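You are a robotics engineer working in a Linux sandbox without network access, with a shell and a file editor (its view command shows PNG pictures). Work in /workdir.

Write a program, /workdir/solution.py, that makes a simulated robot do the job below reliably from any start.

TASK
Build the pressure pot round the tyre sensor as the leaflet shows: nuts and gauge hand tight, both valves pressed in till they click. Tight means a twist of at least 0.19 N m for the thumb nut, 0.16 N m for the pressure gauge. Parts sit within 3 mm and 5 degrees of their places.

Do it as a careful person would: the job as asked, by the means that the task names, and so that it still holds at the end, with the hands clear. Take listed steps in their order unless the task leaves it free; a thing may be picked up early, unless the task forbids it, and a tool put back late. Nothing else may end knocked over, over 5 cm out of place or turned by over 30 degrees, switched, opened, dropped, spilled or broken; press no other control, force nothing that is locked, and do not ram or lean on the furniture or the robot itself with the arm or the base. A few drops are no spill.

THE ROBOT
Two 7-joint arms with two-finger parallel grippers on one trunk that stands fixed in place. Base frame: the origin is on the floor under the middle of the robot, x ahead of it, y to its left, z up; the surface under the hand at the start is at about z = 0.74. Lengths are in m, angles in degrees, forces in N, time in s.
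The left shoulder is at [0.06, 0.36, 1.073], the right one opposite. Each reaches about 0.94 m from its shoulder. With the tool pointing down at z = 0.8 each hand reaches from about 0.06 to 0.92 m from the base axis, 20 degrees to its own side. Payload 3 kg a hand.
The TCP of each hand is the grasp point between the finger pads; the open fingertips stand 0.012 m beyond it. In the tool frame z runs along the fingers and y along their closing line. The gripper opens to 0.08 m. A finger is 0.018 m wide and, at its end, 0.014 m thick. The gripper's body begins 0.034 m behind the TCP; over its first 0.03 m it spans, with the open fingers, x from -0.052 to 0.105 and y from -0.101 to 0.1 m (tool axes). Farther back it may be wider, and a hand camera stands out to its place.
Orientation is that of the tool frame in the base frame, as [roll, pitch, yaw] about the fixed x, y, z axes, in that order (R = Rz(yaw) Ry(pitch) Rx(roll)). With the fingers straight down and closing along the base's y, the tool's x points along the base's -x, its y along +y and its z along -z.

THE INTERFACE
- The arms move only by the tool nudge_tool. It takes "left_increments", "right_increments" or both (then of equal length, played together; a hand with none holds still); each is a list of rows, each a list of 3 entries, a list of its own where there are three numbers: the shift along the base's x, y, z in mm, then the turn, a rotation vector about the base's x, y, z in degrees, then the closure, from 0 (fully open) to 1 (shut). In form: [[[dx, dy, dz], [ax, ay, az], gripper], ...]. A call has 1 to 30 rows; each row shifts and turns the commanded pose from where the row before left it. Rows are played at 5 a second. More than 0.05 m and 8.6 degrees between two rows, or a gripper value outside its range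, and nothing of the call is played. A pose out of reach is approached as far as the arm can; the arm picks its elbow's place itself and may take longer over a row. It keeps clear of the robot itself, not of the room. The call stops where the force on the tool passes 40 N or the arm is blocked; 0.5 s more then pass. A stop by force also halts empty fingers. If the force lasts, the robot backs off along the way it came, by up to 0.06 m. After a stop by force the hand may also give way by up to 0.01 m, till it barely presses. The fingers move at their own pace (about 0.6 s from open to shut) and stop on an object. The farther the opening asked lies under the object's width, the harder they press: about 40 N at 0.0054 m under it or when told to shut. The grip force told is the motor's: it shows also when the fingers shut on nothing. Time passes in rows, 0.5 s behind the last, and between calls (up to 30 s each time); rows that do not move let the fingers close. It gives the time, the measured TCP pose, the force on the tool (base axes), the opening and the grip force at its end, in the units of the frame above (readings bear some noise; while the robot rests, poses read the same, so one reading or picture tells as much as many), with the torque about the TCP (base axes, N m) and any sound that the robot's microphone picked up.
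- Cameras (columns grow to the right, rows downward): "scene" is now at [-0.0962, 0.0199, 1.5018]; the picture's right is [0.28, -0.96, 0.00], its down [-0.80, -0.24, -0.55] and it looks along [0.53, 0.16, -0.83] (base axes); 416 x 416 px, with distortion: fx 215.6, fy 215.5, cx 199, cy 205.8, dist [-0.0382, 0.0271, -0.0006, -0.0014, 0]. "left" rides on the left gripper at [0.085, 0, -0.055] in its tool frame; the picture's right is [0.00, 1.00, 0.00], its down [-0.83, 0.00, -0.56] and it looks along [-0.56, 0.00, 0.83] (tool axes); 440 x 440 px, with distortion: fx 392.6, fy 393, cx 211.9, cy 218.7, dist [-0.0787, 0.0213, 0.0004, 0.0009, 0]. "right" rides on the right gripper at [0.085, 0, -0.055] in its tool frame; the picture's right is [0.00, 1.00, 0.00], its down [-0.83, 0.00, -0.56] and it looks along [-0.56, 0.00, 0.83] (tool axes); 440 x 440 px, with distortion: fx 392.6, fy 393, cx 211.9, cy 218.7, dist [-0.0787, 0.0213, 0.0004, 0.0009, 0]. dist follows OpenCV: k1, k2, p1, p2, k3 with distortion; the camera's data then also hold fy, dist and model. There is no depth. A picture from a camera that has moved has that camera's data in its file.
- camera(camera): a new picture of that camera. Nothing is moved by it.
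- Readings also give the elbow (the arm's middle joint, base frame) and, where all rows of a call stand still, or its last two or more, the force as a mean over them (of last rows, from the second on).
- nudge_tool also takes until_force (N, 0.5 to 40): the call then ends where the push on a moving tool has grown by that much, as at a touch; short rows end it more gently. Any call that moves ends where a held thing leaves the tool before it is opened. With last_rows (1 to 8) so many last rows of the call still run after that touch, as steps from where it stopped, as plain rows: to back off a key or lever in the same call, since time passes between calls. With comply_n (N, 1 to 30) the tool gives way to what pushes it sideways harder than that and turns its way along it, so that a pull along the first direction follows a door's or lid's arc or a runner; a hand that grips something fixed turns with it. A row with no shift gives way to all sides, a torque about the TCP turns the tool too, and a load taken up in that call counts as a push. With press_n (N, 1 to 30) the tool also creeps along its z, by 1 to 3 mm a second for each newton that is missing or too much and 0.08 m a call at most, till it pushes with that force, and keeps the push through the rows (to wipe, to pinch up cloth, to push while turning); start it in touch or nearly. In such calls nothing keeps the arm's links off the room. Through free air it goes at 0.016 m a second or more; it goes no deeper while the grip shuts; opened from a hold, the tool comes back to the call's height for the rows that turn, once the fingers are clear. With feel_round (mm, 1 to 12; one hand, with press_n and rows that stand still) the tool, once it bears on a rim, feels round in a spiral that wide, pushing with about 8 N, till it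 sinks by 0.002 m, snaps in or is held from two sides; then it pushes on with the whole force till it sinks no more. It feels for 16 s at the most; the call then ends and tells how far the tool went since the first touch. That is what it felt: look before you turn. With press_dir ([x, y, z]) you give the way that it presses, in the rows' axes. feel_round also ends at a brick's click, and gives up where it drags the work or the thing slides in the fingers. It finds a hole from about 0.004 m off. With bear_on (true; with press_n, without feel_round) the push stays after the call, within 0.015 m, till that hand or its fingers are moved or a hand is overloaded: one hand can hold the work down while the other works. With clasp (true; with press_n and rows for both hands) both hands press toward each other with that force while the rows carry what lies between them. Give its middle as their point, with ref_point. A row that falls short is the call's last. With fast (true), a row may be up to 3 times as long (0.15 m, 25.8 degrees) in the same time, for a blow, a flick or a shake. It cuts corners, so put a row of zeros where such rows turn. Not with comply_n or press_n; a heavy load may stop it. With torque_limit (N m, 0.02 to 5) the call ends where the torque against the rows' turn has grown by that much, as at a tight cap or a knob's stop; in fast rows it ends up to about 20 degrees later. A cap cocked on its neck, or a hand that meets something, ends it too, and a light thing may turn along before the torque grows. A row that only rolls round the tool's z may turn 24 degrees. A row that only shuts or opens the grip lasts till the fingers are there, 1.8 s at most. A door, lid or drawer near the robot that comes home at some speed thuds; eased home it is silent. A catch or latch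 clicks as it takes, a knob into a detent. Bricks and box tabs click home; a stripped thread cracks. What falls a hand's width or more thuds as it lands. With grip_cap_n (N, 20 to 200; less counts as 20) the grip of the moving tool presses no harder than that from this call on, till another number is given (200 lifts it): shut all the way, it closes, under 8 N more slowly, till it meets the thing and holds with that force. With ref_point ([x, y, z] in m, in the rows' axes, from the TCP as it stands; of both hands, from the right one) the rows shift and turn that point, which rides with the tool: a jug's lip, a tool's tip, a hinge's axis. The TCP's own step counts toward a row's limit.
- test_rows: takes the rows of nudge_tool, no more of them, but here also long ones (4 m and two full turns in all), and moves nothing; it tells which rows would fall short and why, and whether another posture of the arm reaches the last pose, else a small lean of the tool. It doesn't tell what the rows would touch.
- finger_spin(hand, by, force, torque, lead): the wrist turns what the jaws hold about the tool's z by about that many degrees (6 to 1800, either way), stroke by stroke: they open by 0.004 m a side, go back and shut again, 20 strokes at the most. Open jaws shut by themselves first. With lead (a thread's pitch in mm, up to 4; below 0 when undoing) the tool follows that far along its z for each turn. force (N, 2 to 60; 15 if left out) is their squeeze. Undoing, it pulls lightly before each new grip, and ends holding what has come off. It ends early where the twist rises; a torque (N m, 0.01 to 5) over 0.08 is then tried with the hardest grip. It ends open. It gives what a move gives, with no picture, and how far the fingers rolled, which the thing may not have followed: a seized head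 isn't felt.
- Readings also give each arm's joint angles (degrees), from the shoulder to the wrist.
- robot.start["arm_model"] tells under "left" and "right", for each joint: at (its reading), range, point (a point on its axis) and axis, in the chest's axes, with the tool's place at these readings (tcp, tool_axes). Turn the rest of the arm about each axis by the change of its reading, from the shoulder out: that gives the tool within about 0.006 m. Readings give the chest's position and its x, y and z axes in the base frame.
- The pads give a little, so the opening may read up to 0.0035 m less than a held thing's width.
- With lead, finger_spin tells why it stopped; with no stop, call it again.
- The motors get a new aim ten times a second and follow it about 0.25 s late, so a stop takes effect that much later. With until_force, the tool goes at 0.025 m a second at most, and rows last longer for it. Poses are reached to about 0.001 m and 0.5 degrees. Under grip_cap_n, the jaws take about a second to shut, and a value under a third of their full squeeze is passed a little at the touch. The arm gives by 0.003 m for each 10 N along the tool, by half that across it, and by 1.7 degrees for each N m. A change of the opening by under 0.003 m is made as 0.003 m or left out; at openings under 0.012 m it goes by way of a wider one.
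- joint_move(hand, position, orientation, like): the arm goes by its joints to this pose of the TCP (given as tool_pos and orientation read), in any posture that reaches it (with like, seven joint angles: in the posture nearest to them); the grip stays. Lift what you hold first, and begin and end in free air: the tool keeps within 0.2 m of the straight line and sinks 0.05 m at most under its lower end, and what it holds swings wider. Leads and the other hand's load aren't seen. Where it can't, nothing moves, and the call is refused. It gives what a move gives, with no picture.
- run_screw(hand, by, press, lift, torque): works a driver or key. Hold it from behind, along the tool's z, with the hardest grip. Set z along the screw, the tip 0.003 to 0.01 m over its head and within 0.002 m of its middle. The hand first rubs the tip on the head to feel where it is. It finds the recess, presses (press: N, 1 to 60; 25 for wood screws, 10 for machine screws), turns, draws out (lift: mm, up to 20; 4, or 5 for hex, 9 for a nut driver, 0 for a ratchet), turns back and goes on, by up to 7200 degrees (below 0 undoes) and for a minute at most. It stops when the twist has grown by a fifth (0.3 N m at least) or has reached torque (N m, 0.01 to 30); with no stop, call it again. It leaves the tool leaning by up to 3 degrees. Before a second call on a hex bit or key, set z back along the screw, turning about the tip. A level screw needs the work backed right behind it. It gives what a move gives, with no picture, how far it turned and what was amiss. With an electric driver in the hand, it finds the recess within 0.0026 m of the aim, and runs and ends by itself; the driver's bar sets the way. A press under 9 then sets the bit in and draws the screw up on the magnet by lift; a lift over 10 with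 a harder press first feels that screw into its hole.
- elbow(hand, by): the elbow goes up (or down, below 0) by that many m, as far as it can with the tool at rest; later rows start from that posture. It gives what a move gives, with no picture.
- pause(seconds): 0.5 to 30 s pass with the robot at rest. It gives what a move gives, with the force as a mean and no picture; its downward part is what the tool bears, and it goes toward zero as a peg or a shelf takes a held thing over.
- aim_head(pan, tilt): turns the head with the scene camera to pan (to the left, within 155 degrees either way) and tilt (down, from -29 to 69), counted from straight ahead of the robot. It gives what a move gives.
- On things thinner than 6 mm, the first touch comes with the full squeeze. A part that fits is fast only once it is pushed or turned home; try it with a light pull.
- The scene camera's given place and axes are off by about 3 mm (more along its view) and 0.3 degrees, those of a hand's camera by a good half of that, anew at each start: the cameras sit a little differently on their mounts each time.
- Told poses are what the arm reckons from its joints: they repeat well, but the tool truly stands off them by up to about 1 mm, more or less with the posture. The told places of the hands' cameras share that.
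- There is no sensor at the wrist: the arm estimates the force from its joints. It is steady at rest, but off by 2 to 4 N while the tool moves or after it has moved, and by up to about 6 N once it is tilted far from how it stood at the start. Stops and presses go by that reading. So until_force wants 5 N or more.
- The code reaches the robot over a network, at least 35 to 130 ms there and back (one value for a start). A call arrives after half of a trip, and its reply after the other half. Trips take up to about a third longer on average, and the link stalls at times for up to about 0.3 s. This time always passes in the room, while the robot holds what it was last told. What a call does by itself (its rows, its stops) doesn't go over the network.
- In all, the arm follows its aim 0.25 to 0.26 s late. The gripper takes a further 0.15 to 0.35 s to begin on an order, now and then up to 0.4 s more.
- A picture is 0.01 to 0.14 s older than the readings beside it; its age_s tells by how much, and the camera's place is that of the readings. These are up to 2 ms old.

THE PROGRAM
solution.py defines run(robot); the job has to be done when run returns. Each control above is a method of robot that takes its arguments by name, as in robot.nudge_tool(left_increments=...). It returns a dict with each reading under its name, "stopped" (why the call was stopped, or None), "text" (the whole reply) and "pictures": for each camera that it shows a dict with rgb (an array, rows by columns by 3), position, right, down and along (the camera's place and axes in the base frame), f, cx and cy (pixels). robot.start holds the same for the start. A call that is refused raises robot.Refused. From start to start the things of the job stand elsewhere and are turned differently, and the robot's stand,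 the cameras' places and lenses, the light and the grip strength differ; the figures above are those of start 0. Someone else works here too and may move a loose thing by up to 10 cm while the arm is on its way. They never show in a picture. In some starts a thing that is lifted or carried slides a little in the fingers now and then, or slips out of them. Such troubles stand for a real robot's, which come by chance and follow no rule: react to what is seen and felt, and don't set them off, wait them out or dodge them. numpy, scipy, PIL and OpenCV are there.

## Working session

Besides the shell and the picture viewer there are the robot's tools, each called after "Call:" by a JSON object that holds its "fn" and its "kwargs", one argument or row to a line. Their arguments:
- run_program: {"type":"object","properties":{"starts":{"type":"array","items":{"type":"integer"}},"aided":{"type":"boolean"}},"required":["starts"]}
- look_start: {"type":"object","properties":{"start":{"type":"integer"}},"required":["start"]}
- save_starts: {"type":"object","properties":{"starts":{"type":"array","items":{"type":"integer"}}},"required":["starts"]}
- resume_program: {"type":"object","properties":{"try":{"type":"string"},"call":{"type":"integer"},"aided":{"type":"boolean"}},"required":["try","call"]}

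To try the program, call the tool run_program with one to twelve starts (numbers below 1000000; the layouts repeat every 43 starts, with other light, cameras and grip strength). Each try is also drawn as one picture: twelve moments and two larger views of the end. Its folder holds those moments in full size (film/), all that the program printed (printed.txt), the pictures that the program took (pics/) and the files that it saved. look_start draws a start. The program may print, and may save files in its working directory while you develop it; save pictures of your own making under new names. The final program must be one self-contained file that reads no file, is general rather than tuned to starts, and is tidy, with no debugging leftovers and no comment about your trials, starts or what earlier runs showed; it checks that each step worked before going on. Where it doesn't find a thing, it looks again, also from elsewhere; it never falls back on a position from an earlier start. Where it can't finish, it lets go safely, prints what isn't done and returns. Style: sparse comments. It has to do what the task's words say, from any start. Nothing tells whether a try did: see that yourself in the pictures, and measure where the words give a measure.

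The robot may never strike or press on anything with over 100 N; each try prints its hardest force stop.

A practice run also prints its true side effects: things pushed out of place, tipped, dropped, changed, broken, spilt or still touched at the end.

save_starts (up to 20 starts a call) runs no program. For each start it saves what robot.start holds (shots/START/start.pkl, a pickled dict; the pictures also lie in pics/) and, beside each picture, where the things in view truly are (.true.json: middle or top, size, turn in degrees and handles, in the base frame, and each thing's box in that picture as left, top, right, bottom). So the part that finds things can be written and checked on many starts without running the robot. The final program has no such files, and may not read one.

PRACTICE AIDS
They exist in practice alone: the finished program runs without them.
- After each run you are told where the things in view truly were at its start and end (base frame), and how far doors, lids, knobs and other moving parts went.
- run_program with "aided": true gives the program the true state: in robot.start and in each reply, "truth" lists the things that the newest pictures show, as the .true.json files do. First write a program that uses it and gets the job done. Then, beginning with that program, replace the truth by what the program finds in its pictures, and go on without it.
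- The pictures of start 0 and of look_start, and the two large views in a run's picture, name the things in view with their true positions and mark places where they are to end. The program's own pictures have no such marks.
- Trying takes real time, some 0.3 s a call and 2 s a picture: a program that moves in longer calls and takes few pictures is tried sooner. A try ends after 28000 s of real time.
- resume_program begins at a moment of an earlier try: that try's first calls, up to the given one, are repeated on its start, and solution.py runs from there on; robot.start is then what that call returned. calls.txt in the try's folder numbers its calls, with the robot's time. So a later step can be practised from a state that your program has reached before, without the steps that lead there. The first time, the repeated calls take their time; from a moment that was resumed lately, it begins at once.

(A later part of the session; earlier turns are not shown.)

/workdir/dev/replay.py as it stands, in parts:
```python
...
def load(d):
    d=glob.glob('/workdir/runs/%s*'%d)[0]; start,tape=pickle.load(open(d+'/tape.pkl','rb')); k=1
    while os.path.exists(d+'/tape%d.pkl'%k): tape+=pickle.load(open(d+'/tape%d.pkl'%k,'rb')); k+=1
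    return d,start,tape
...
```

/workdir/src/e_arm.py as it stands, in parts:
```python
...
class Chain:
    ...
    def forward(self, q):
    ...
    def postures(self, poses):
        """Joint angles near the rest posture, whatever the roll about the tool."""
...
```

```bash
cd /workdir; cat src/i_job.py; cat dev/x_dev.py dev/x_full.py dev/x_end.py dev/x_res.py dev/res.py dev/build.py dev/off.py dev/tp.py dev/sub.py
```

```text
class Fitter(Handler):
    """Brings parts to their seats on the base."""

    @property
    def base(self):
        return self.world.all("base")[0]

    @property
    def fitted(self):
        return [thing for thing in self.world.things if thing.seat is not None]

    def move_base(self, T):
        self.base.T = T
        for thing in self.fitted:
            thing.T = T @ thing.seat

    def sight_base(self, views):
        """Correct the base's pose from these views; tells whether they bear it out."""
        T, share = refit("base", self.base.T, views, [2, 2, 0.4, 0.05, 0.05, 1], self.world.bodies([self.base]), (4, 2, 1.2, 0.8))
        log("base", r1(share, 2), six(inv(self.base.T) @ T))  #D
        if share > 0.45:
            self.move_base(T)
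        return share > 0.45

    def over(self, arm, seat, height):
        return shifted(self.base.T @ seat @ inv(arm.hold), height * Z)

    def height(self, arm, seat):
        """How far the held thing is over its seat."""
        return float((arm.tool @ arm.hold)[2, 3] - (self.base.T @ seat)[2, 3])

    def bring(self, thing, seat, entry, drop=0.0):
        """Fetch a thing and hold it lined up just over the height at which it meets the pot."""
        plan = self.fetch(thing, shifted(self.base.T @ seat, drop * Z))
        arm, seat = plan.arm, seat @ pose(R=plan.spin)
        log("fetched", arm.name, r1(plan.cost), "open", r1(arm.opening), six(plan.hold.tool))  #D
        if thing.kind == "lid":
            T = self.over(arm, seat, entry + 50)
            self.travel(arm, shifted(T, -70 * T[:3, 0]))
            self.survey_grip(arm, True)
        self.travel(arm, self.over(arm, seat, entry + 10))
        self.survey_grip(arm, thing.kind != "lid")
        arm.line(self.over(arm, seat, entry + 3))
        self.survey_grip(arm, thing.kind != "lid")
        arm.trim(self.over(arm, seat, entry + 3))
        keep(self, "over")  #D
        return arm, seat

    def survey_grip(self, arm, with_base):
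        view, before = arm.picture(), arm.hold
        share = self.study_grip(arm, view)
        log("grip", r1(share, 2), six(arm.hold @ inv(before)), r1(arm.opening))  #D
        view.covers = view.covers + [(arm.held.shape, view.tool @ arm.hold)]
        if with_base and not self.sight_base([view]):
            raise Trouble("the base has been moved")
        snap(f"{self.step:02d}_{int(self.link.state['time_s'])}", view, [self.base.body, (arm.held.shape, view.tool @ arm.hold)])  #D

    def lower(self, arm, seat, height, force=7, stride=1.5):
        """Lower the held thing straight down to this height or a touch; gives the height that it got to."""
        touched = arm.guarded(shifted(arm.aim, (height - self.height(arm, seat)) * Z), force, stride)
        log("lower", touched, r1(apply(inv(self.base.T @ seat), (arm.tool @ arm.hold)[:3, 3])), r1(arm.reading("force")))  #D
        return self.height(arm, seat)

    def feel_in(self, arm, width=3, force=8):
        reply = arm.play([arm.aim], press_n=force, feel_round=width, press_dir=[0, 0, -1])
        log("feel", news(reply))  #D

    def slide_on(self, arm, seat, entry, height):
        """Get the held thing past its entry and down to this height over its seat."""
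        if self.lower(arm, seat, max(height, entry - 5)) > entry - 2.2:
            self.feel_in(arm)
        if self.height(arm, seat) > entry - 2.2:
            raise Trouble(f"the {arm.held.kind} does not go in")
        if self.height(arm, seat) > height + 1:
            self.lower(arm, seat, height, 8, 2.5)
        return self.height(arm, seat)

    def let_go(self, arm, seat):
        thing = arm.held
        self.release(arm, arm.grasp.width + 7)
        thing.seat, thing.T = seat, self.base.T @ seat

    def inspect(self, thing, arm):
        """How a fitted thing lies against its seat."""
        views = self.two_views(thing, arm)
        self.sight_base(views)
        found = [refit(thing.kind, shifted(thing.T, lift * Z), views, [1.5, 1.5, 2, 2, 2, 2], self.world.bodies([thing]), (4, 3, 2, 1.2, 0.8))
                 for lift in (0, 4, 8)]
        T, share = max(found, key=lambda fitted: fitted[1])
        log("inspect", r1(share, 2), six(inv(thing.T) @ T))  #D
        snap(f"{self.step:02d}_in", views[0], [self.base.body, (thing.shape, T)])  #D
        return inv(thing.T) @ T, share

    def fingertip_pose(self, point, depth, skip):
        """A hand and its pose for pushing down on this point with shut fingers."""
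        poses = np.array([leaning(point, TIP, lean, roll) for lean in (0, 10, -10) for roll in range(0, 360, 15)])
        options = [(self.rate(arm, np.array([shifted(T, -depth * Z) for T in poses]), 0, skip) + 200 * (1 + poses[:, 2, 2])
                    + np.linalg.norm(arm.aim[:2, 3] - point[:2]) / 300, arm) for arm in self.arms]
        cost, arm = min(options, key=lambda option: option[0].min())
        if not np.isfinite(cost.min()):
            raise Unreachable("there is no way to press there")
        return arm, poses[cost.argmin()]


class Builder(Fitter):
    """The steps of the leaflet."""

    def fit_valve(self, valve, seat):
        entry = SOCKET_TOP - seat[2, 3]
        arm, seat = self.bring(valve, seat, entry)
        self.lower(arm, seat, 3)
        for _ in range(2):
            self.feel_in(arm, 2.5, 13)
            self.survey_grip(arm, False)
            log("depth", r1(self.height(arm, seat)))  #D
            if self.height(arm, seat) < 6.5:
                break
        else:
            raise Trouble(f"the {valve.kind} does not go into its socket")
        self.let_go(arm, seat)
        keep(self, "press")  #D
        self.press_home(valve)

    def press_home(self, valve):
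        """Push a valve that stands in its socket with shut fingers, bringing it upright on the way."""
        length = 2 * MIDDLES[valve.kind]
        top = apply(valve.T, length)
        arm, T = self.fingertip_pose(top, 2, [valve])
        self.travel(arm, shifted(T, 25 * Z))
        view = arm.picture()
        self.sight_base([view])
        T = shifted(T, apply(valve.T, length) - top)
        pivot = pose(2 * Z)
        stance, share = fit([view], placed(valve.shape, inv(pivot)), shifted(valve.T, 5.5 * Z) @ pivot, [0.3, 0.3, 0.8, 4, 4, 0],
                            (6, 4, 2, 1.2, 0.8), [self.base.body], 2)
        lean = (apply(stance @ inv(pivot), length) - apply(valve.T, length)) * [1, 1, 0]
        log("lean", r1(share, 2), r1(lean), six(inv(valve.T) @ stance @ inv(pivot)))  #D
        snap(f"{self.step:02d}_lean", view, [self.base.body, (valve.shape, stance @ inv(pivot))])  #D
        if share < 0.35:
            raise Gone(f"the {valve.kind} does not stand in its socket")
        arm.grip(0)
        arm.line(shifted(T, lean + 12 * Z))
        arm.trim(shifted(T, lean + 12 * Z))
        heard, slack = len(self.link.sounds), arm.reading("force")[2]
        arm.guarded(shifted(arm.aim, -14 * Z), 6, 1.5)
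        log("touch", r1((arm.tool - T)[:3, 3]), r1(arm.reading("force")))  #D
        arm.play(between(arm.aim, shifted(arm.aim, -3 * Z), 1))
        sways = [1.8 * heading(a) for a in range(0, 720, 120)]
        aside = np.zeros(3)
        for _ in range(20):
            push = arm.reading("force")[2] - slack
            if push > 29:
                if not sways:
                    break
                aside = sways.pop()
            drift = (T[:3, 3] + aside - arm.tool[:3, 3]) * [1, 1, 0]
            reply = arm.play(between(arm.aim, shifted(arm.aim, np.clip(0.8 * drift, -2, 2) - np.clip((32 - push) / 3, 0, 2.5) * Z), 1.2))
            if reply["stopped"] or self.link.sounds[heard:] or arm.tool[2, 3] < T[2, 3] - 4:
                break
        log("push", _, r1(push), len(sways), r1((arm.tool - T)[:3, 3]), r1(arm.reading("force")))  #D
        proud = arm.tool[2, 3] - T[2, 3]
        arm.line(shifted(T, 30 * Z), 8)
        arm.grip(80)
        if not (abs(proud) < 2 or self.link.sounds[heard:] and abs(proud) < 3.5):
            raise Trouble(f"the {valve.kind} did not click")

    def fit_sensor(self, sensor, seat):
        arm, seat = self.bring(sensor, seat, 7, 0.5)
        self.slide_on(arm, seat, 6, 0.8)
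        self.let_go(arm, seat)
        self.inspect(sensor, arm)

    def fit_ring(self, ring, seat):
        entry = ROD_TOP - seat[2, 3]
        free = DISC_TOP - PLATE_TOP + 0.5 if seat[2, 3] < PLATE_TOP + 1 else 0.3
        arm, seat = self.bring(ring, seat, entry, free)
        self.lower(arm, seat, free + 9, 7, 4)
        self.survey_grip(arm, True)
        arm.trim(self.over(arm, seat, free + 9))
        self.lower(arm, seat, free)
        self.let_go(arm, seat)
        self.inspect(ring, arm)

    def fit_on_rods(self, thing, seat):
        entry = ROD_TOP - seat[2, 3]
        arm, seat = self.bring(thing, seat, entry, 2)
        self.slide_on(arm, seat, entry, -1 if thing.kind == "lid" else 2)
        self.let_go(arm, seat)
        self.inspect(thing, arm)

    def fit_screwed(self, thing, seat):
        entry = (ROD_TOP if thing.kind == "nut" else LID_LEVEL + LID_TOP) - seat[2, 3]
        arm, seat = self.bring(thing, seat, entry)
        self.lower(arm, seat, entry - 6)
        raise Trouble("so far")

    def build(self, first=0):
        steps = [(self.fit_valve, kind, place - VALVE_STEM * Z) for kind, place in SOCKETS.items()]
        steps += [(self.fit_sensor, "sensor", (-6, 0, DISC_TOP)), (self.fit_ring, "seal", PLATE_TOP * Z),
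                  (self.fit_ring, "tube", (PLATE_TOP + SEAL_HEIGHT) * Z), (self.fit_ring, "seal", (LID_LEVEL - SEAL_HEIGHT) * Z),
                  (self.fit_on_rods, "lid", LID_LEVEL * Z)]
        steps += [(self.fit_on_rods, "washer", rod + (LID_LEVEL + LID_PLATE) * Z) for rod in RODS]
        steps += [(self.fit_screwed, "nut", rod + (LID_LEVEL + LID_PLATE + WASHER_HEIGHT) * Z) for rod in RODS]
        steps += [(self.fit_screwed, "gauge", (LID_LEVEL + LID_TOP - 10) * Z)]
        for self.step, (method, kind, place) in list(enumerate(steps))[first:]:
            log("STEP", self.step, kind)  #D
            keep(self, "step")  #D
            loose = [thing for thing in self.world.all(kind) if thing.seat is None]
            method(loose[0], pose(place))
import pickle,time,os,json
CLOCK=[None]
def log(*a): print('%4d'%(CLOCK[0].state.get('time_s',0) if CLOCK[0] else 0),*a,flush=True)
KNOWN=('time_s','left_','right_','left j','right j','chest','head pan')
def news(r): return ' | '.join(l for l in r['text'].split('\n') if not l.startswith(KNOWN))
def keep(job,name):
    name='k%02d_%s'%(getattr(job,'step',0),name)
    while os.path.exists(name+'.pkl'): name+='+'
    w=job.world; out={'arm_model':job.model,'world':(w.board,w.leaflet,w.brink),'things':[{k:v for k,v in vars(t).items() if k not in('shape','views')} for t in w.things],
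      'step':getattr(job,'step',0),'time':job.link.state['time_s'],'calls':job.link.robot.n,
      'arms':[(a.mount,a.tint,a.aim,a.closure,a.held and a.held.kind,a.hold,a.grasp and vars(a.grasp)) for a in job.arms]}
    pickle.dump(out,open(name+'.pkl','wb'))
def restore(robot,cls,f):
    d=pickle.load(open(f,'rb')); robot.start.setdefault('arm_model',d['arm_model']); robot.n=d.get('calls',0)
    if 'time_s' not in robot.start: robot.start=dict(robot.pause(seconds=.5),arm_model=d['arm_model'])
    job=cls(robot); job.model=d['arm_model']; w=job.world; w.board,w.leaflet,w.brink=d['world']; job.step=d.get('step',0); CLOCK[0]=job.link
    for v in d['things']: t=Thing(v['kind'],v['T']); vars(t).update(v); w.things.append(t)
    for a,(m,tint,aim,c,held,hold,g) in zip(job.arms,d['arms']):
        a.mount,a.tint,a.aim,a.closure,a.hold=m,tint,aim,c,hold; a.held=held and Thing(held,np.eye(4))
        if g: a.grasp=Hold(None,0,0); vars(a.grasp).update(g)
    return job
def fresh(robot,cls):
    j=cls(robot); j.model=robot.start['arm_model']; CLOCK[0]=j.link; return j
r1=lambda x,n=1:np.round(x,n).tolist()
def six(T): return r1(np.r_[T[:3,3],rotvec(T[:3,:3])])
def snap(name,view,bodies,half=None):
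    im=cv2.resize(np.clip(view.rgb[...,::-1]*120/np.median(view.rgb),0,255).astype(np.uint8),None,fx=2,fy=2,interpolation=cv2.INTER_CUBIC)
    view=copy.copy(view); view.covers=view.covers[:1]
    for k,(shape,T) in enumerate(bodies):
        for u in Trace(view,shape,T,3,[b for j,b in enumerate(bodies) if j!=k],4).uv: cv2.circle(im,tuple(np.round((u*2+.5)*8).astype(int)),6,(0,255,0),-1,cv2.LINE_AA,3)
    cv2.imwrite(name+'.jpg',im,[cv2.IMWRITE_JPEG_QUALITY,88])
class Tape:
    def __init__(s,robot): s.r=robot; s.start=robot.start; s.Refused=robot.Refused; s.tape=[]; s.n=0
    def __getattr__(s,name):
        def f(**k):
            s.n+=1
            try: r=getattr(s.r,name)(**k)
            except s.Refused as e: s.tape.append((name,k,str(e))); raise
            s.tape.append((name,k,r)); return r
        return f
def taped(fn):
    def run(robot):
        t=Tape(robot)
        if getattr(robot,'offline',0)==1: return fn(t)
        try: fn(t)
        except Exception as e:
            import traceback; print('CRASH',repr(e),' < '.join('%s:%d'%(f.name,f.lineno) for f in traceback.extract_tb(e.__traceback__)[::-1][:6]))
        finally:
            pickle.dump((t.start,t.tape[:400]),open('tape.pkl','wb'))
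            for k in range(400,len(t.tape),400): pickle.dump(t.tape[k:k+400],open('tape%d.pkl'%(k//400),'wb'))
    return run
def run(robot):
    j=fresh(robot,Builder); j.survey(); j.measure(j.base); j.build()
run=taped(run)
def run(robot):
    j=restore(robot,Builder,'/workdir/runs/025_start1/k00_step.pkl'); w=j.world
    j.build(j.step)
"res.py RUNDIR KEEP [code]: build a program that resumes from a kept state; prints the call number"
import sys,glob,pickle,os
d=glob.glob('/workdir/runs/%s*'%sys.argv[1])[0]; f='%s/%s.pkl'%(d,sys.argv[2]); k=pickle.load(open(f,'rb'))
code=sys.argv[3] if len(sys.argv)>3 else 'j.build(j.step)'
if code.endswith('.py'): code=open('/workdir/dev/'+code).read()
open('/workdir/dev/x_res.py','w').write("def run(robot):\n    j=restore(robot,Builder,%r); w=j.world\n"%f+''.join('    '+l+'\n' for l in code.split('\n')))
os.system('python3 /workdir/dev/build.py x_dev.py x_res.py x_end.py')
print('try',os.path.basename(d),'call',k['calls'],'time',k['time'],[l.strip() for l in open(d+'/calls.txt') if l.split()[0]==str(k['calls'])])
import sys,glob
final='--final' in sys.argv; args=[a for a in sys.argv[1:] if a!='--final']
skip=[a[1:] for a in args if a.startswith('-')]
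parts=[open(f).read().strip('\n') for f in sorted(glob.glob('/workdir/src/*.py')) if not any(f.split('/')[-1].startswith(k) for k in skip)]
parts+=[open('/workdir/dev/'+a).read().strip('\n') for a in args if not a.startswith('-')]
text='\n\n\n'.join(parts)+'\n'
if final: text=''.join(l for l in text.splitlines(True) if not l.rstrip().endswith('#D'))
compile(text,'solution.py','exec')
open('/workdir/solution.py','w').write(text)
"offline job from a kept state, with the current sources"
from replay import *
import glob
def job(run,name,cls='Builder'):
    g={}; src='\n\n'.join(open(f).read() for f in sorted(glob.glob('/workdir/src/*.py'))+['/workdir/dev/x_dev.py']); exec(compile(src,'src','exec'),g)
    d,start,tape=load(run)
    class R: pass
    r=R(); r.start=dict(start); r.start.setdefault('time_s',0)
    if 'chest position' not in r.start: r.start.update([x for n,k,x in tape if isinstance(x,dict) and 'time_s' in x][0])
    return g,g['restore'](r,g[cls],d+'/'+name+'.pkl')
"tp.py RUN t0 t1: the calls between two times"
import sys
from replay import *
d,start,tape=load(sys.argv[1]); t=0
K=('time_s','left_','right_','left j','right j','chest','head pan')
for n,k,r in tape:
    if isinstance(r,str): print(t,n,'REFUSED',r[:200]); continue
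    t=r.get('time_s',t)
    if float(sys.argv[2])<=t<=float(sys.argv[3]):
        h='left' if 'left_increments' in k or k.get('hand')=='left' or k.get('camera')=='left' else 'right'; rows=k.get(h+'_increments')
        o={a:b for a,b in k.items() if 'incr' not in a}
        if n=='camera': print(t,n,h); continue
        print(t,n[:6],h[0],rows and (len(rows),np.round(np.sum([x[0] for x in rows],0),1).tolist(),np.round(np.sum([x[1] for x in rows],0)).tolist(),round(80-80*rows[-1][2],1)),o or '',np.round(np.array(r[h+'_tool_pos'])*1e3,1).tolist(),'F',r[h+'_force'],'Tz',r[h+'_torque'][2],'w',round(r[h+'_grip_width']*1e3,1),r[h+'_grasp_force'],' | '.join(l[:260] for l in r['text'].split('\n') if not l.startswith(K) and not l.startswith('stops so')))
def sub(p,a,b):
    p='/workdir/src/'+p if '/' not in p else p
    s=open(p).read(); assert s.count(a)==1,(p,s.count(a),a); open(p,'w').write(s.replace(a,b))
def meth(p,name,new,indent='    '):
    "replace a def (up to the next def/class of the same or lower indent) by new text"
    import re
    p='/workdir/src/'+p; L=open(p).read().split('\n')
    i=[k for k,l in enumerate(L) if l.startswith(indent+'def '+name+'(')]; assert len(i)==1,(name,i); i=i[0]; k=i+1
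    while k<len(L) and (not L[k].strip() or L[k].startswith(indent+' ')): k+=1
    while not L[k-1].strip(): k-=1
    L[i:k]=new.strip('\n').split('\n') if new.strip() else []
    open(p,'w').write('\n'.join(L))
```

```bash
cd /workdir; cat src/c_vision.py src/d_detect.py
```

```text
class View:
    """A picture with its camera; a hand's view also knows where the tool and the fingers were."""

    def __init__(self, picture, arm=None):
        u, _, vt = np.linalg.svd(np.array([picture["right"], picture["down"], picture["along"]], float).T)
        self.told = pose(1000 * np.array(picture["position"], float), u @ vt)
        self.camera = self.told
        self.focal = np.array([picture["f"], picture.get("fy", picture["f"])], float)
        self.centre = np.array([picture["cx"], picture["cy"]], float)
        self.dist = np.array(picture.get("dist", np.zeros(5)), float)
        self.rgb = np.asarray(picture["rgb"], np.float32)
        self.size = np.array(self.rgb.shape[1::-1])
        self.arm, self.covers, self.shades = arm, [], None
        if arm:
            self.tool, self.opening = self.told @ inv(MOUNT), arm.opening
            self.camera, self.covers = self.tool @ arm.mount, [(fingers(self.opening), self.tool)]
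        r, g, b = cv2.split(cv2.GaussianBlur(self.rgb, (0, 0), 0.7) / np.median(self.rgb, axis=(0, 1)).clip(1)
                            * np.median(self.rgb[..., 1]))
        tones = cv2.merge([(r + g + b) / 3, 1.5 * (r - g), 1.5 * (b - g)])
        self.slopes = [cv2.Scharr(tones, cv2.CV_32F, k, 1 - k) / 32 for k in (1, 0)]
        self.light = cv2.GaussianBlur(tones[..., 0], (0, 0), 2)
        self.grain = float(np.median(np.linalg.norm(self.slopes[0], axis=-1)))

    @property
    def eye(self):
        return self.camera[:3, 3]

    def from_tool(self):
        """The same view with the tool's frame for the world."""
        view = copy.copy(self)
        view.camera, view.covers = self.arm.mount, [(fingers(self.opening), np.eye(4))]
        return view

    def project(self, P):
        q = (np.asarray(P, float) - self.eye) @ self.camera[:3, :3]
        depth = np.maximum(q[..., 2], 1.0)
        x, y = np.clip(q[..., 0] / depth, -2, 2), np.clip(q[..., 1] / depth, -2, 2)
        k1, k2, p1, p2, k3 = self.dist
        r = x * x + y * y
        return self.centre + self.focal * np.stack(
            [x * k + 2 * p1 * x * y + p2 * (r + 2 * x * x), y * k + p1 * (r + 2 * y * y) + 2 * p2 * x * y], -1)

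    def rays(self, uv):
        K = np.array([[self.focal[0], 0, self.centre[0]], [0, self.focal[1], self.centre[1]], [0, 0, 1]])
        xy = cv2.undistortPoints(np.asarray(uv, float).reshape(-1, 1, 2), K, self.dist)[:, 0]
        return unit(np.c_[xy, np.ones(len(xy))] @ self.camera[:3, :3].T)

    def on_level(self, uv, z):
        d = self.rays(uv)
        return self.eye + d * ((z - self.eye[2]) / np.minimum(d[:, 2], -1e-3))[:, None]

    def inside(self, uv, margin=3):
        return ((uv > margin) & (uv < self.size - 1 - margin)).all(-1)

    def edge_strength(self, uv, normal):
        """Contrast across the given normals at these pixels, against the picture's grain."""
        u, v = (np.ascontiguousarray(uv[..., k], np.float32) for k in (0, 1))
        gx, gy = (cv2.remap(s, u, v, cv2.INTER_CUBIC) for s in self.slopes)
        nx, ny = normal[..., 0, None], normal[..., 1, None]
        across = np.linalg.norm(gx * nx + gy * ny, axis=-1)
        along = np.linalg.norm(gy * nx - gx * ny, axis=-1)
        return np.maximum(across - 0.7 * along, 0)


class Trace:
    """The visible edges of a posed shape in one view, and the picture's edges along their normals."""

    def __init__(self, view, shape, T, reach, covers=(), spacing=3.0):
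        step = spacing * np.linalg.norm(T[:3, 3] - view.eye) / view.focal[0]
        P, D = [], []
        for piece in shape:
            at = T @ piece.at
            p, d = piece.lines(apply(inv(at), view.eye), step)
            P.append(apply(at, p))
            D.append(d @ at[:3, :3].T)
        P, D = np.vstack(P), np.vstack(D)
        keep = view.inside(view.project(P))
        P, D = P[keep], D[keep]
        keep = ~(hidden(P, view.eye, [(shape, T), *covers], -0.15) | hidden(P, view.eye, view.covers, 0.7))
        P, D = P[keep], D[keep]
        uv = view.project(P)
        jac = np.stack([(view.project(P + 0.1 * e) - uv) / 0.1 for e in (X, Y, Z)], -1)
        tangent = unit(np.einsum("nij,nj->ni", jac, D))
        self.view, self.P, self.uv = view, P, uv
        self.normal = np.c_[-tangent[:, 1], tangent[:, 0]]
        self.pull = np.einsum("ni,nij->nj", self.normal, jac)
        self.light = view.light[uv[:, 1].astype(int), uv[:, 0].astype(int)]
        self.offsets = np.arange(-reach, reach + 0.1, 0.5)
        if not len(P):
            self.profile = np.zeros((0, len(self.offsets)))
            return
        at = uv[:, None] + self.normal[:, None] * self.offsets[:, None]
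        normal = np.broadcast_to(self.normal[:, None], at.shape)
        self.profile = sum(view.edge_strength(at + k * tangent[:, None], normal) for k in (-1, 0, 1)) / 3

    def peaks(self):
        e = self.profile
        left, mid, right = e[:, :-2], e[:, 1:-1], e[:, 2:]
        top = (mid >= left) & (mid > right)
        place = self.offsets[1:-1] + 0.25 * np.clip((left - right) / np.minimum(left - 2 * mid + right, -1e-9), -1, 1)
        soft = 2 * self.view.grain + 0.015 * self.light[:, None]
        return place, top * mid ** 2 / (mid ** 2 + soft ** 2)

    def match(self, shift, width):
        """For each edge point, the likely offset of its edge in the picture and how sure that is."""
        place, weight = self.peaks()
        w = weight * np.exp(-0.5 * ((place - shift[:, None]) / width) ** 2)
        total = w.sum(1)
        return (w * place).sum(1) / (total + 1e-9), total / (total + 0.25)

    def support(self, width):
        place, weight = self.peaks()
        return (weight * np.exp(-0.5 * (place / width) ** 2)).max(1, initial=0)

    def about(self, centre):
        return np.c_[self.pull, np.radians(np.cross(self.P - centre, self.pull))]


def moved(T, x):
    return pose(T[:3, 3] + x[:3], turn(x[3:]) @ T[:3, :3])


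def fit(views, shape, T, spread, widths=(3.0, 1.5, 0.8), covers=(), spacing=3.0):
    """Pull a shape onto the edges in the views. spread: how far each shift and turn may be off."""
    prior = np.diag(1 / np.square(np.asarray(spread, float) + 1e-4))
    start = T
    for width in widths:
        traces = [Trace(v, shape, T, 2.5 * width + 2, covers, spacing) for v in views]
        jac = [t.about(T[:3, 3]) for t in traces]
        off = np.r_[T[:3, 3] - start[:3, 3], rotvec(T[:3, :3] @ start[:3, :3].T)]
        x = np.zeros(6)
        for _ in range(4):
            H, g = prior.copy(), -prior @ off
            for t, J in zip(traces, jac):
                target, sure = t.match(J @ x, width)
                Jw = J.T * sure / (2 * width) ** 2
                H += Jw @ J
                g += Jw @ target
            x = np.linalg.solve(H, g)
        T = moved(T, x)
    return T, support(views, shape, T, covers, spacing)


def support(views, shape, T, covers=(), spacing=3.0, width=0.8):
    """The share of the shape's visible edges that the views bear out."""
    s = np.concatenate([Trace(v, shape, T, 2 * width + 1.5, covers, spacing).support(width) for v in views])
    return float(s.sum() / (len(s) + 3))


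def find_mount(view):
    """Where the camera really sits on its hand, from the outline of the open finger pads."""
    bare = copy.copy(view)
    bare.camera, bare.covers = MOUNT, []
    T, share = max((fit([bare], pad_outlines(view.opening), pose(depth * MOUNT[:3, 2]), [2, 2, 2, 0.1, 0.1, 0.1],
                        (8, 5, 3, 1.5, 0.8, 0.8), spacing=2) for depth in (0, -4, 4)), key=lambda found: found[1])
    return inv(T) @ MOUNT, share
COLOURS = ("grey", "red", "brass", "blue", "teal", "black")


def ramp(x, low, high):
    return np.clip((x - low) / (high - low), 0, 1)


def tints(view):
    """Red and blue against green at each pixel; shadows hardly change them."""
    logs = np.log(cv2.GaussianBlur(view.rgb, (0, 0), 0.9) + 2)
    return logs[..., [0, 2]] - logs[..., 1:2]


def board_tint(view, board):
    uv = np.mgrid[4:view.size[0]:6, 4:view.size[1]:6].reshape(2, -1).T
    uv = uv[(abs(apply(inv(board), view.on_level(uv, BOARD_Z))[:, :2]) < [150, 385]).all(1)]
    seen = tints(view)[uv[:, 1], uv[:, 0]]
    tint = np.median(seen[seen[:, 1] <= np.median(seen[:, 1])], 0)
    for _ in range(4):
        tint = np.median(seen[np.linalg.norm(seen - tint, axis=1) < 0.06], 0)
    return tint


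def colours(view):
    """How far each pixel has each of the parts' colours."""
    if view.shades is None:
        r, b = np.moveaxis(tints(view) - view.arm.tint, -1, 0)
        red, blue = ramp(r + 0.3 * np.minimum(b, 0), 0.25, 0.5), ramp(b - r, 0.4, 0.5)
        teal = ramp(-r - 0.37 * b, 0.03, 0.07) * ramp(b, -0.1, -0.03) * (1 - ramp(b, 0.16, 0.24))
        brass = ramp(-b - 1.5 * np.maximum(r, 0) - 4 / (view.light + 1), 0.02, 0.17)
        grey = ramp(b, 0.03, 0.13) * (1 - red) * (1 - blue) * (1 - teal)
        light = cv2.GaussianBlur(view.rgb.mean(-1), (0, 0), 0.9) + 2
        dark = ramp(np.log(cv2.morphologyEx(light, cv2.MORPH_CLOSE, np.ones((91, 91), np.uint8)) / light), 0.45, 0.9)
        black = np.maximum(grey, dark * (1 - red) * (1 - brass) * (1 - blue) * ramp(b - r, -0.45, -0.15))
        view.shades = np.stack([grey, red, brass, blue, teal, black], -1).astype(np.float32)
    return view.shades


def paint(view, bodies, size, origin=0.0, scale=1.0):
    """An image of the bodies that holds the number of each one's colour, counted from one."""
    image = np.zeros(size[::-1], np.uint8)

    def fill(canvas, P, value):
        hull = cv2.convexHull(((view.project(P) - origin) * scale * 16).clip(-1e6, 1e6).astype(np.int32))
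        return cv2.fillConvexPoly(canvas, hull, value, cv2.LINE_8, 4)

    pieces = [(piece, T @ piece.at) for shape, T in bodies for piece in shape if piece.colour]
    for piece, at in sorted(pieces, key=lambda item: apply(item[1], item[0].corners)[:, 2].mean()):
        corners = apply(at, piece.corners)
        corners = corners[(corners - view.eye) @ view.camera[:3, 2] > 5]
        if len(corners) < 3:
            continue
        solid = fill(np.zeros_like(image), corners, 1)
        if piece.mouths:
            near, far = (fill(np.zeros_like(image), apply(at, mouth), 1) for mouth in piece.mouths)
            solid &= ~(near & far)
        image[solid > 0] = COLOURS.index(piece.colour) + 1
    return image


def unexplained(view, bodies):
    """The pixels that neither the fingers nor these bodies take up."""
    taken = paint(view, [*view.covers, *bodies], tuple(view.size))
    return (cv2.dilate(taken, np.ones((5, 5), np.uint8)) == 0).astype(np.float32)


class Window:
    """The colours round a place in one view, for laying a shape's silhouette over them."""

    def __init__(self, view, kind, centre, free, slack=0.0):
        self.view, self.kind = view, kind
        density = view.focal[0] / np.linalg.norm(centre - view.eye)
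        radius = 1.2 * RADII[kind] + 9
        self.scale = min(2.0, 50 / (radius * density))
        self.half, self.slack = int(radius * density * self.scale), int(slack * density * self.scale)
        self.rim = cv2.getStructuringElement(cv2.MORPH_ELLIPSE, (2 * int(6 * density * self.scale) + 1,) * 2)
        self.middle = view.project(centre)
        reach = self.half + self.slack
        grid = (self.middle + np.moveaxis(np.mgrid[-reach:reach + 1, -reach:reach + 1][::-1], 0, -1) / self.scale).astype(np.float32)
        self.free = cv2.remap(free, grid, None, cv2.INTER_LINEAR)
        own = sorted({COLOURS.index(piece.colour) for piece in SHAPES[kind] if piece.colour})
        self.shades = {k + 1: cv2.remap(colours(view)[..., k], grid, None, cv2.INTER_LINEAR) * self.free for k in own}
        self.stray = np.max(list(self.shades.values()), 0)

    def scores(self, T):
        """The overlap of silhouette and colours for each shift within the slack."""
        image = paint(self.view, [(SHAPES[self.kind], T)], (2 * self.half + 1,) * 2, self.middle - self.half / self.scale, self.scale)
        body = (image > 0).astype(np.float32)

        def total(picture, mask):
            return cv2.matchTemplate(picture, mask.astype(np.float32), cv2.TM_CCORR)

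        right = sum(total(shade, image == k) for k, shade in self.shades.items())
        return right / (0.4 * total(self.free, body) + 0.6 * body.sum() + total(self.stray, cv2.dilate(body, self.rim) - body) + 1)

    def best(self, T):
        scores = self.scores(T)
        row, column = np.unravel_index(scores.argmax(), scores.shape)
        centre = apply(T, MIDDLES[self.kind])
        there = self.view.on_level(self.view.project(centre) + (np.array([column, row]) - self.slack) / self.scale, centre[2])[0]
        return float(scores.max()), shifted(T, there - centre)


def directions(n):
    k = np.arange(n) + 0.5
    z = 1 - 2 * k / n
    return [np.sqrt(1 - h * h) * heading(137.508 * a) + h * Z for a, h in zip(k, z)]


MIDDLES = {kind: Z * (shell(shape, 5)[:, 2].max() / 2 if kind != "base" else DISC_TOP) for kind, shape in SHAPES.items()}
RADII = {kind: np.linalg.norm(shell(shape, 5) - MIDDLES[kind], axis=1).max() for kind, shape in SHAPES.items()}
TUMBLES = [np.eye(3), turn(X, 180)] + [swing(Z, d) for d in directions(170)]
ATTITUDES = {kind: [np.eye(3)] for kind in SHAPES} | {kind: TUMBLES for kind in ("safety valve", "filler valve", "nut")} | {
    kind: [turn(Z, a) for a in range(0, period, 6)] for kind, period in (("base", 360), ("sensor", 360), ("lid", 120))}
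# How each kind shows from above: its main colour in a ring of these radii, this high over the board.
SIGNS = {"base": ("blue", 55, 78, 16), "seal": ("red", 48, 57, 10), "tube": ("teal", 48, 55, 54), "lid": ("grey", 0, 57, 14),
         "gauge": ("grey", 0, 25, 42), "sensor": ("black", 0, 22, 10), "safety valve": ("red", 0, 11, 8),
         "filler valve": ("brass", 0, 11, 8), "nut": ("black", 0, 12, 8), "washer": ("grey", 3, 9, 10)}
TILTS = {"safety valve": 12, "filler valve": 12, "nut": 12, "sensor": 10, "gauge": 2, "seal": 0.6, "washer": 1, "lid": 1}
LIFTS = {"seal": 8, "lid": 8, "washer": 8, "gauge": 3}


def resting(kind, R, place, world):
    """The pose of a thing that lies at this place in this attitude."""
    corners = (np.vstack([apply(piece.at, piece.corners) for piece in SHAPES[kind]]) - MIDDLES[kind]) @ R.T + [*place[:2], 0]
    height = (world.ground(corners) - corners[:, 2]).max() + LIFTS.get(kind, 0)
    return pose(np.array([*place[:2], height]) - R @ MIDDLES[kind], R)


def spots(kind, views, frees, world, count):
    """The likeliest places for a kind of thing on and round the board."""
    colour, inner, outer, level = SIGNS[kind]
    grid = apply(world.board, np.moveaxis(np.mgrid[-280:320:2.0, -600:600:2.0, level:level + 1], 0, -1)[:, :, 0])
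    total, weight = np.zeros((2, *grid.shape[:2]), np.float32)
    for view, free in zip(views, frees):
        uv = view.project(grid).astype(np.float32)
        central = np.exp(-np.square((uv - view.centre) / view.focal).sum(-1) * 12)
        total += cv2.remap(colours(view)[..., COLOURS.index(colour)] * free, uv, None, cv2.INTER_LINEAR) * central
        weight += cv2.remap(np.ones_like(free), uv, None, cv2.INTER_LINEAR) * central
    reach = int(0.65 * outer + 3)
    r = 2 * np.hypot(*np.mgrid[-reach:reach + 1, -reach:reach + 1])
    ring, beyond = (r >= inner) & (r <= outer), (r > 1.1 * outer + 2) & (r <= 2 * reach)
    vote = cv2.filter2D(total / (weight + 1e-4), -1, ring / ring.sum() - 0.7 * beyond / beyond.sum())
    peaks = np.argwhere((vote == ndimage.maximum_filter(vote, int(outer) + 3)) & (vote > 0.12))
    return [grid[i, j] for i, j in sorted(peaks, key=lambda peak: -vote[tuple(peak)])[:count]]


def guess(kind, view, free, place, world, slack):
    """The pose near this place whose silhouette suits the colours best, and its overlap."""
    window = Window(view, kind, apply(resting(kind, np.eye(3), place, world), MIDDLES[kind]), free, slack)
    return max((window.best(resting(kind, R, place, world)) for R in ATTITUDES[kind]), key=lambda found: found[0])


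def overlap(kind, T, views, frees):
    return float(np.mean([Window(v, kind, apply(T, MIDDLES[kind]), free).scores(T).max() for v, free in zip(views, frees)]))


def centred(T, windows):
    """The pose shifted so that the silhouette lies on its colours in every window, and the mean overlap."""
    middle = MIDDLES[windows[0].kind]
    centre = apply(T, middle)
    H, g, scores = 0.02 * np.eye(3), 0.02 * centre, []
    for window in windows:
        score, there = window.best(T)
        ray = unit(apply(there, middle) - window.view.eye)
        across = (np.eye(3) - np.outer(ray, ray)) * score ** 2
        H, g = H + across, g + across @ window.view.eye
        scores.append(score)
    return shifted(T, np.linalg.solve(H, g) - centre), np.mean(scores)


def refit(kind, T, views, spread, covers=(), widths=(3.0, 1.5, 0.8)):
    """Fit a kind of thing to the edges, turning it about its middle."""
    middle = pose(MIDDLES[kind])
    found, share = fit(views, placed(SHAPES[kind], inv(middle)), T @ middle, spread, widths, covers, 2.0)
    return found @ inv(middle), share


def locate(kind, views, place, world, skip, slack):
    """The pose of a thing near this place, with how well its colours and its edges bear it out."""
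    frees = [unexplained(view, world.showing(skip)) for view in views]
    T = guess(kind, views[0], frees[0], place, world, slack)[1]
    T = centred(T, [Window(view, kind, apply(T, MIDDLES[kind]), free, 12) for view, free in zip(views, frees)])[0]
    starts = [T]
    if ATTITUDES[kind] is TUMBLES:
        centre = apply(T, MIDDLES[kind])
        windows = [Window(view, kind, centre, free, 5) for view, free in zip(views, frees)]
        tries = sorted((centred(pose(centre - R @ MIDDLES[kind], R), windows) for R in TUMBLES), key=lambda t: -t[1])[:60]
        tries.sort(key=lambda t: -t[1] - 2 * support(views, SHAPES[kind], t[0], width=2.0))
        starts = [T for T, _ in tries[:6]] + [resting(kind, np.eye(3), centre, world)]
    tilt = TILTS.get(kind, 0.3)
    found = []
    for T in starts:
        T, share = refit(kind, T, views, [2, 2, 2, tilt, tilt, max(tilt, 4)], world.bodies(skip), (4, 3, 2, 1.2, 0.8))
        found.append((T, overlap(kind, T, views, frees), share))
    return max(found, key=lambda fitted: fitted[1] + 2 * fitted[2])


def search(kind, views, world, skip=(), count=1):
    """Poses of things of a kind that the views show and that are not accounted for yet."""
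    frees = [unexplained(view, world.showing(skip)) for view in views]
    found = []
    for place in spots(kind, views, frees, world, 2 * count + 3):
        k = min(range(len(views)), key=lambda k: np.linalg.norm(views[k].project(place) - views[k].size * [0.5, 0.42]))
        found.append(guess(kind, views[k], frees[k], place, world, 8 + 0.3 * RADII[kind]))
    chosen = []
    for score, T in sorted(found, key=lambda item: -item[0]):
        if len(chosen) < count and all(gap(T[:3, 3], U[:3, 3]) > RADII[kind] for _, U in chosen):
            chosen.append((score, T))
    return chosen


def paleness(view):
    """High for the board and the paper, low for wood."""
    return tints(view) @ np.float32([-1, 1])


def rectangle(depth, width):
    return Block((-depth / 2, depth / 2), (-width / 2, width / 2), (0, 0)).outline(25)


def find_sheet(views, contrasts, outline, frame, ranges, steps):
    """The place and yaw at which an outline stands out best from its surroundings."""
    edge, along = outline
    for step in steps:
        pitches = (step, step, step / 5)
        places = np.stack(np.meshgrid(*[np.arange(a, b + 0.01, d) for (a, b), d in zip(ranges, pitches)]), -1).reshape(-1, 3)
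        turns = turn(np.outer(places[:, 2], Z)).transpose(0, 2, 1)
        bands = [apply(frame, edge + inset * np.cross(Z, along)) @ turns + places[:, None] * [1, 1, 0] for inset in (step + 2, -step - 2)]
        total, count = 0, 0
        for view, contrast in zip(views, contrasts):
            inner, outer = (ndimage.map_coordinates(contrast, np.moveaxis(view.project(band), -1, 0)[::-1], order=1, cval=np.nan)
                            for band in bands)
            total += np.nansum(np.tanh((inner - outer) / 0.1), 1)
            count += np.isfinite(inner - outer).sum(1)
        scores = total / np.maximum(count, len(edge) / 2)
        best = places[scores.argmax()]
        ranges = [(c - 1.5 * d, c + 1.5 * d) for c, d in zip(best, pitches)]
    return flat(best[0], best[1], 0, best[2]), float(scores.max())


def find_furniture(view):
    """The board and the leaflet in the head's picture, and how well the worse of them shows."""
    pale = paleness(view)
    board, board_score = find_sheet([view], [pale], rectangle(330, 800), pose(BOARD_Z * Z),
                                    [(350, 850), (-250, 400), (-14, 14)], (14, 5, 2))
    x, y, _ = board[:3, 3]
    face = pose(TABLE_Z * Z, turn(Y, -70)) @ pose((141, 0, 0))
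    leaflet, leaflet_score = find_sheet([view], [pale + 0.3 * np.log(view.light + 2)], rectangle(282, 420), face,
                                        [(x + 150, x + 380), (y - 200, y + 200), (-17, 17)], (14, 5, 2))
    return shifted(board, BOARD_Z * Z), shifted(leaflet, TABLE_Z * Z), min(board_score, leaflet_score)


def refine_board(views, board):
    ranges = [(c - d, c + d) for c, d in zip((*board[:2, 3], yaw_of(board[:3, 0])), (24, 24, 3))]
    contrasts = [np.where(unexplained(view, []) > 0, paleness(view), np.nan) for view in views]
    rough, _ = find_sheet(views, contrasts, rectangle(330, 800), pose(BOARD_Z * Z), ranges, (6, 2))
    return fit(views, BOARD, shifted(rough, BOARD_Z * Z), [3, 3, 0, 0, 0, 0.5], (3, 1.5), spacing=5)[0]


def find_brink(views, board):
    """The table's front edge, with the dark floor beyond it."""
    x, y, _ = apply(board, [-165, 0, 0])
    line = Wire([[0, 450, 0], [0, -450, 0]]).lines(None, 20)
    contrasts = [np.where(unexplained(view, []) > 0, 0.15 * np.log(view.light + 2), np.nan) for view in views]
    brink, score = find_sheet(views, contrasts, line, pose(TABLE_Z * Z), [(x - 150, x - 20), (y, y), (-10, 10)], (6, 2))
    return shifted(brink, TABLE_Z * Z) if score > 0.25 else flat(x - 130, y, TABLE_Z)
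```

```bash
cd /workdir/dev; cat replay.py; cat > jq.py <<'E'
"jq.py RUN t0 t1: real joints against predicted ones"
import sys
from off import *
g={}; import glob
exec(compile('\n\n'.join(open(f).read() for f in sorted(glob.glob('/workdir/src/*.py'))+['/workdir/dev/x_dev.py']),'src','exec'),g)
d,start,tape=load(sys.argv[1]); t=0
import pickle
model=start.get('arm_model') or pickle.load(open(glob.glob(d+'/k*.pkl')[0],'rb'))['arm_model']
from scipy.spatial.transform import Rotation
prev={}
for n,k,r in tape:
    if isinstance(r,str) or 'time_s' not in r: continue
    t=r['time_s']
    if not float(sys.argv[2])<=t<=float(sys.argv[3]): continue
    for h in('left','right'):
        if h+'_increments' in k or k.get('hand')==h:
            ch=g['Chain'](model[h],g['pose'](1000*np.array(r['chest position']),np.array(r['chest axes']).T))
            T=g['pose'](1000*np.array(r[h+'_tool_pos']),Rotation.from_euler('xyz',r[h+'_orientation'],degrees=True).as_matrix())
            q=np.array(r[h+'_joint angles'])
            if h in prev and abs(prev[h]-q).max()<6: continue
            prev[h]=q
            p,s=ch.postures(T[None])
            print('%5.0f'%t,h[0],n[:5],np.round(T[:3,3]).astype(int),'lean %2.0f'%g['angle'](T[:3,2],[0,0,-1]),'real',q.round().astype(int),'elb z',round(r[h+'_elbow'][2]*1000),'pred',p[0].round().astype(int),round(ch.forward(p)[2][0,3,2]))
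print(model['right']['range'],model['right']['at'],model['left']['range'])
E
python3 jq.py 026 0 1000; python3 jq.py 025 0 1000 | tail -32
```

```text
"replay a recorded run offline"
import pickle,sys,os,glob,numpy as np
class End(BaseException): pass
def load(d):
    d=glob.glob('/workdir/runs/%s*'%d)[0]; start,tape=pickle.load(open(d+'/tape.pkl','rb')); k=1
    while os.path.exists(d+'/tape%d.pkl'%k): tape+=pickle.load(open(d+'/tape%d.pkl'%k,'rb')); k+=1
    return d,start,tape
class Replay:
    offline=1
    class Refused(Exception): pass
    def __init__(s,d,stop): s.d,s.start,s.tape=load(d); s.k=0; s.stop=stop
    def __getattr__(s,name):
        def f(**k):
            if s.k>=len(s.tape) or s.tape[s.k][2].__class__ is dict and s.tape[s.k][2].get('time_s',0)>s.stop: raise End('tape ended')
            n,a,r=s.tape[s.k]; s.k+=1
            if n!=name: raise End(f'diverged at {s.k}: {name} vs {n}')
            if isinstance(r,str): raise s.Refused(r)
            return r
        return f
def replay(d,own=True,patch=None,stop=1e9):
    "returns (globals, frames' locals at the point where it ended)"
    R=Replay(d,stop); g={}; f=R.d+'/solution.py' if own else '/workdir/solution.py'; exec(compile(open(f).read(),f,'exec'),g)
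    if patch: patch(g)
    os.makedirs('/tmp/replay',exist_ok=True); os.chdir('/tmp/replay'); L={}
    try: g['run'](R)
    except BaseException as e:
        tb=e.__traceback__; print('ended:',repr(e),'at call',R.k)
        while tb: L[tb.tb_frame.f_code.co_name]=tb.tb_frame.f_locals; tb=tb.tb_next
    return g,L
   49 l nudge [ 359  441 1079] lean  0 real [ 12 -49 -24 157 -19  71   2] elb z 1336 pred [ -5 -46  -9 157  -7  68  -9] 1352
   52 r nudge [ 609 -209  822] lean 34 real [15 43 -3 91  9 80  8] elb z 1249 pred [ 9 43  5 91  4 79 12] 1249
   54 r nudge [ 562 -208  833] lean  5 real [ 24  19  -7 136   2  20  16] elb z 1344 pred [ 12  19   4 136  -9  20  24] 1344
   59 r nudge [ 547 -219  811] lean 14 real [  7  21   8 143   2   3 -16] elb z 1338 pred [  9  21   7 143   5   3 -18] 1339
   64 r nudge [ 557 -215  767] lean 13 real [  9  30   6 139   2  -1 -15] elb z 1308 pred [  9  29   6 139   3  -1 -16] 1308
   75 r nudge [564  -2 858] lean 67 real [ -27   66   45  120  -72  -27 -183] elb z 1150 pred [ 13  29  14 123 117  45  31] 1311
   76 r nudge [564   5 822] lean 69 real [ -26   74   44  115  -75  -28 -193] elb z 1105 pred [ 12  36  16 121 119  47  18] 1284
[[-164.0, 164.0], [-99.0, 99.0], [-164.0, 164.0], [6.0, 174.0], [-164.0, 164.0], [-33.0, 179.0], [-209.0, 119.0]] [9.5, -5.42, 5.41, 123.92, 0.58, 61.44, 14.53] [[-164.0, 164.0], [-99.0, 99.0], [-164.0, 164.0], [6.0, 174.0], [-164.0, 164.0], [-33.0, 179.0], [-209.0, 119.0]]
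    2 r nudge [ 359 -440 1079] lean  0 real [ -3 -46 -11 157  -8  68  -8] elb z 1351 pred [ -4 -46 -10 157  -8  68  -8] 1351
    4 l nudge [ 360  440 1081] lean  0 real [ -4 -46 -10 157  -8  68  -8] elb z 1351 pred [ -4 -46  -9 157  -7  68  -8] 1352
    8 r nudge [ 590 -295  988] lean 34 real [ 7 24 -1 96  4 94  5] elb z 1329 pred [ 5 24  0 96  3 94  5] 1330
   11 r nudge [ 732 -330  988] lean 34 real [-1 40 -6 73 30 90 47] elb z 1263 pred [-4 40 -2 73 28 89 48] 1264
   13 r nudge [ 735 -100  987] lean 34 real [13 44  0 68 32 81 64] elb z 1245 pred [ 8 44  8 68 27 80 66] 1245
   15 r nudge [574 -98 987] lean 34 real [ 16  15   2 114  37  65  58] elb z 1358 pred [ 12  15   7 114  35  64  59] 1358
   18 r nudge [ 359 -440 1079] lean  0 real [  2 -47 -15 157 -11  69  -5] elb z 1348 pred [ -4 -46 -10 157  -8  68  -8] 1351
   21 l nudge [597 164 988] lean 34 real [12 30  6 87  6 96 17] elb z 1307 pred [11 30  7 87  6 96 17] 1307
   23 l nudge [737 196 989] lean 34 real [ 5 40  1 72 30 84 58] elb z 1260 pred [ 1 40  6 73 27 82 59] 1261
   25 l nudge [740 416 988] lean 34 real [-10  45  -4  63  27  96  44] elb z 1237 pred [-11  45  -2  63  26  96  44] 1237
   28 l nudge [581 418 988] lean 34 real [ -9  15  -6 111  25  81  35] elb z 1357 pred [ -7  15  -8 111  26  81  34] 1357
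   42 l nudge [666 101 934] lean 34 real [10 33  6 93 32 67 59] elb z 1292 pred [ 7 33 10 93 31 66 60] 1292
   44 l nudge [587  33 924] lean  5 real [ 33  22   0 113  -6  44  67] elb z 1337 pred [ 22  22  11 113 -12  44  71] 1336
   50 l nudge [ 359  441 1079] lean  0 real [ 12 -49 -24 157 -19  71   2] elb z 1337 pred [ -5 -46  -9 157  -7  68  -8] 1352
   53 r nudge [ 608 -208  821] lean 34 real [15 43 -3 91  9 80  9] elb z 1248 pred [ 9 43  5 91  4 79 12] 1248
   54 r nudge [ 561 -209  834] lean  5 real [ 24  19  -7 136   2  20  17] elb z 1345 pred [ 12  19   4 136  -9  20  24] 1345
   60 r nudge [ 548 -220  811] lean 14 real [  6  21  10 144   3   2 -17] elb z 1338 pred [  8  21   8 143   7   2 -20] 1339
   65 r nudge [ 557 -215  767] lean 13 real [  9  30   6 139   2  -1 -16] elb z 1308 pred [  9  29   7 139   3  -1 -17] 1308
   74 r nudge [565   5 822] lean 69 real [-33  70  66 115 104   8  -4] elb z 1151 pred [ 12  36  16 120 118  48  18] 1283
   82 r nudge [555 -36 827] lean 71 real [-40  68  67 122  99  11   0] elb z 1162 pred [ 11  32  11 126 117  54  18] 1298
   91 r nudge [563  -4 900] lean 23 real [ -3  25  36 125   5  18 -83] elb z 1331 pred [ 18  21  17 124  27  20 -99] 1339
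   95 r nudge [566  13 844] lean  0 real [   2   39   37  108  -33   44 -153] elb z 1278 pred [  24   32   13  109  -11   39 -167] 1297
[[-164.0, 164.0], [-99.0, 99.0], [-164.0, 164.0], [6.0, 174.0], [-164.0, 164.0], [-33.0, 179.0], [-209.0, 119.0]] [9.5, -5.42, 5.41, 123.92, 0.58, 61.44, 14.53] [[-164.0, 164.0], [-99.0, 99.0], [-164.0, 164.0], [6.0, 174.0], [-164.0, 164.0], [-33.0, 179.0], [-209.0, 119.0]]
```

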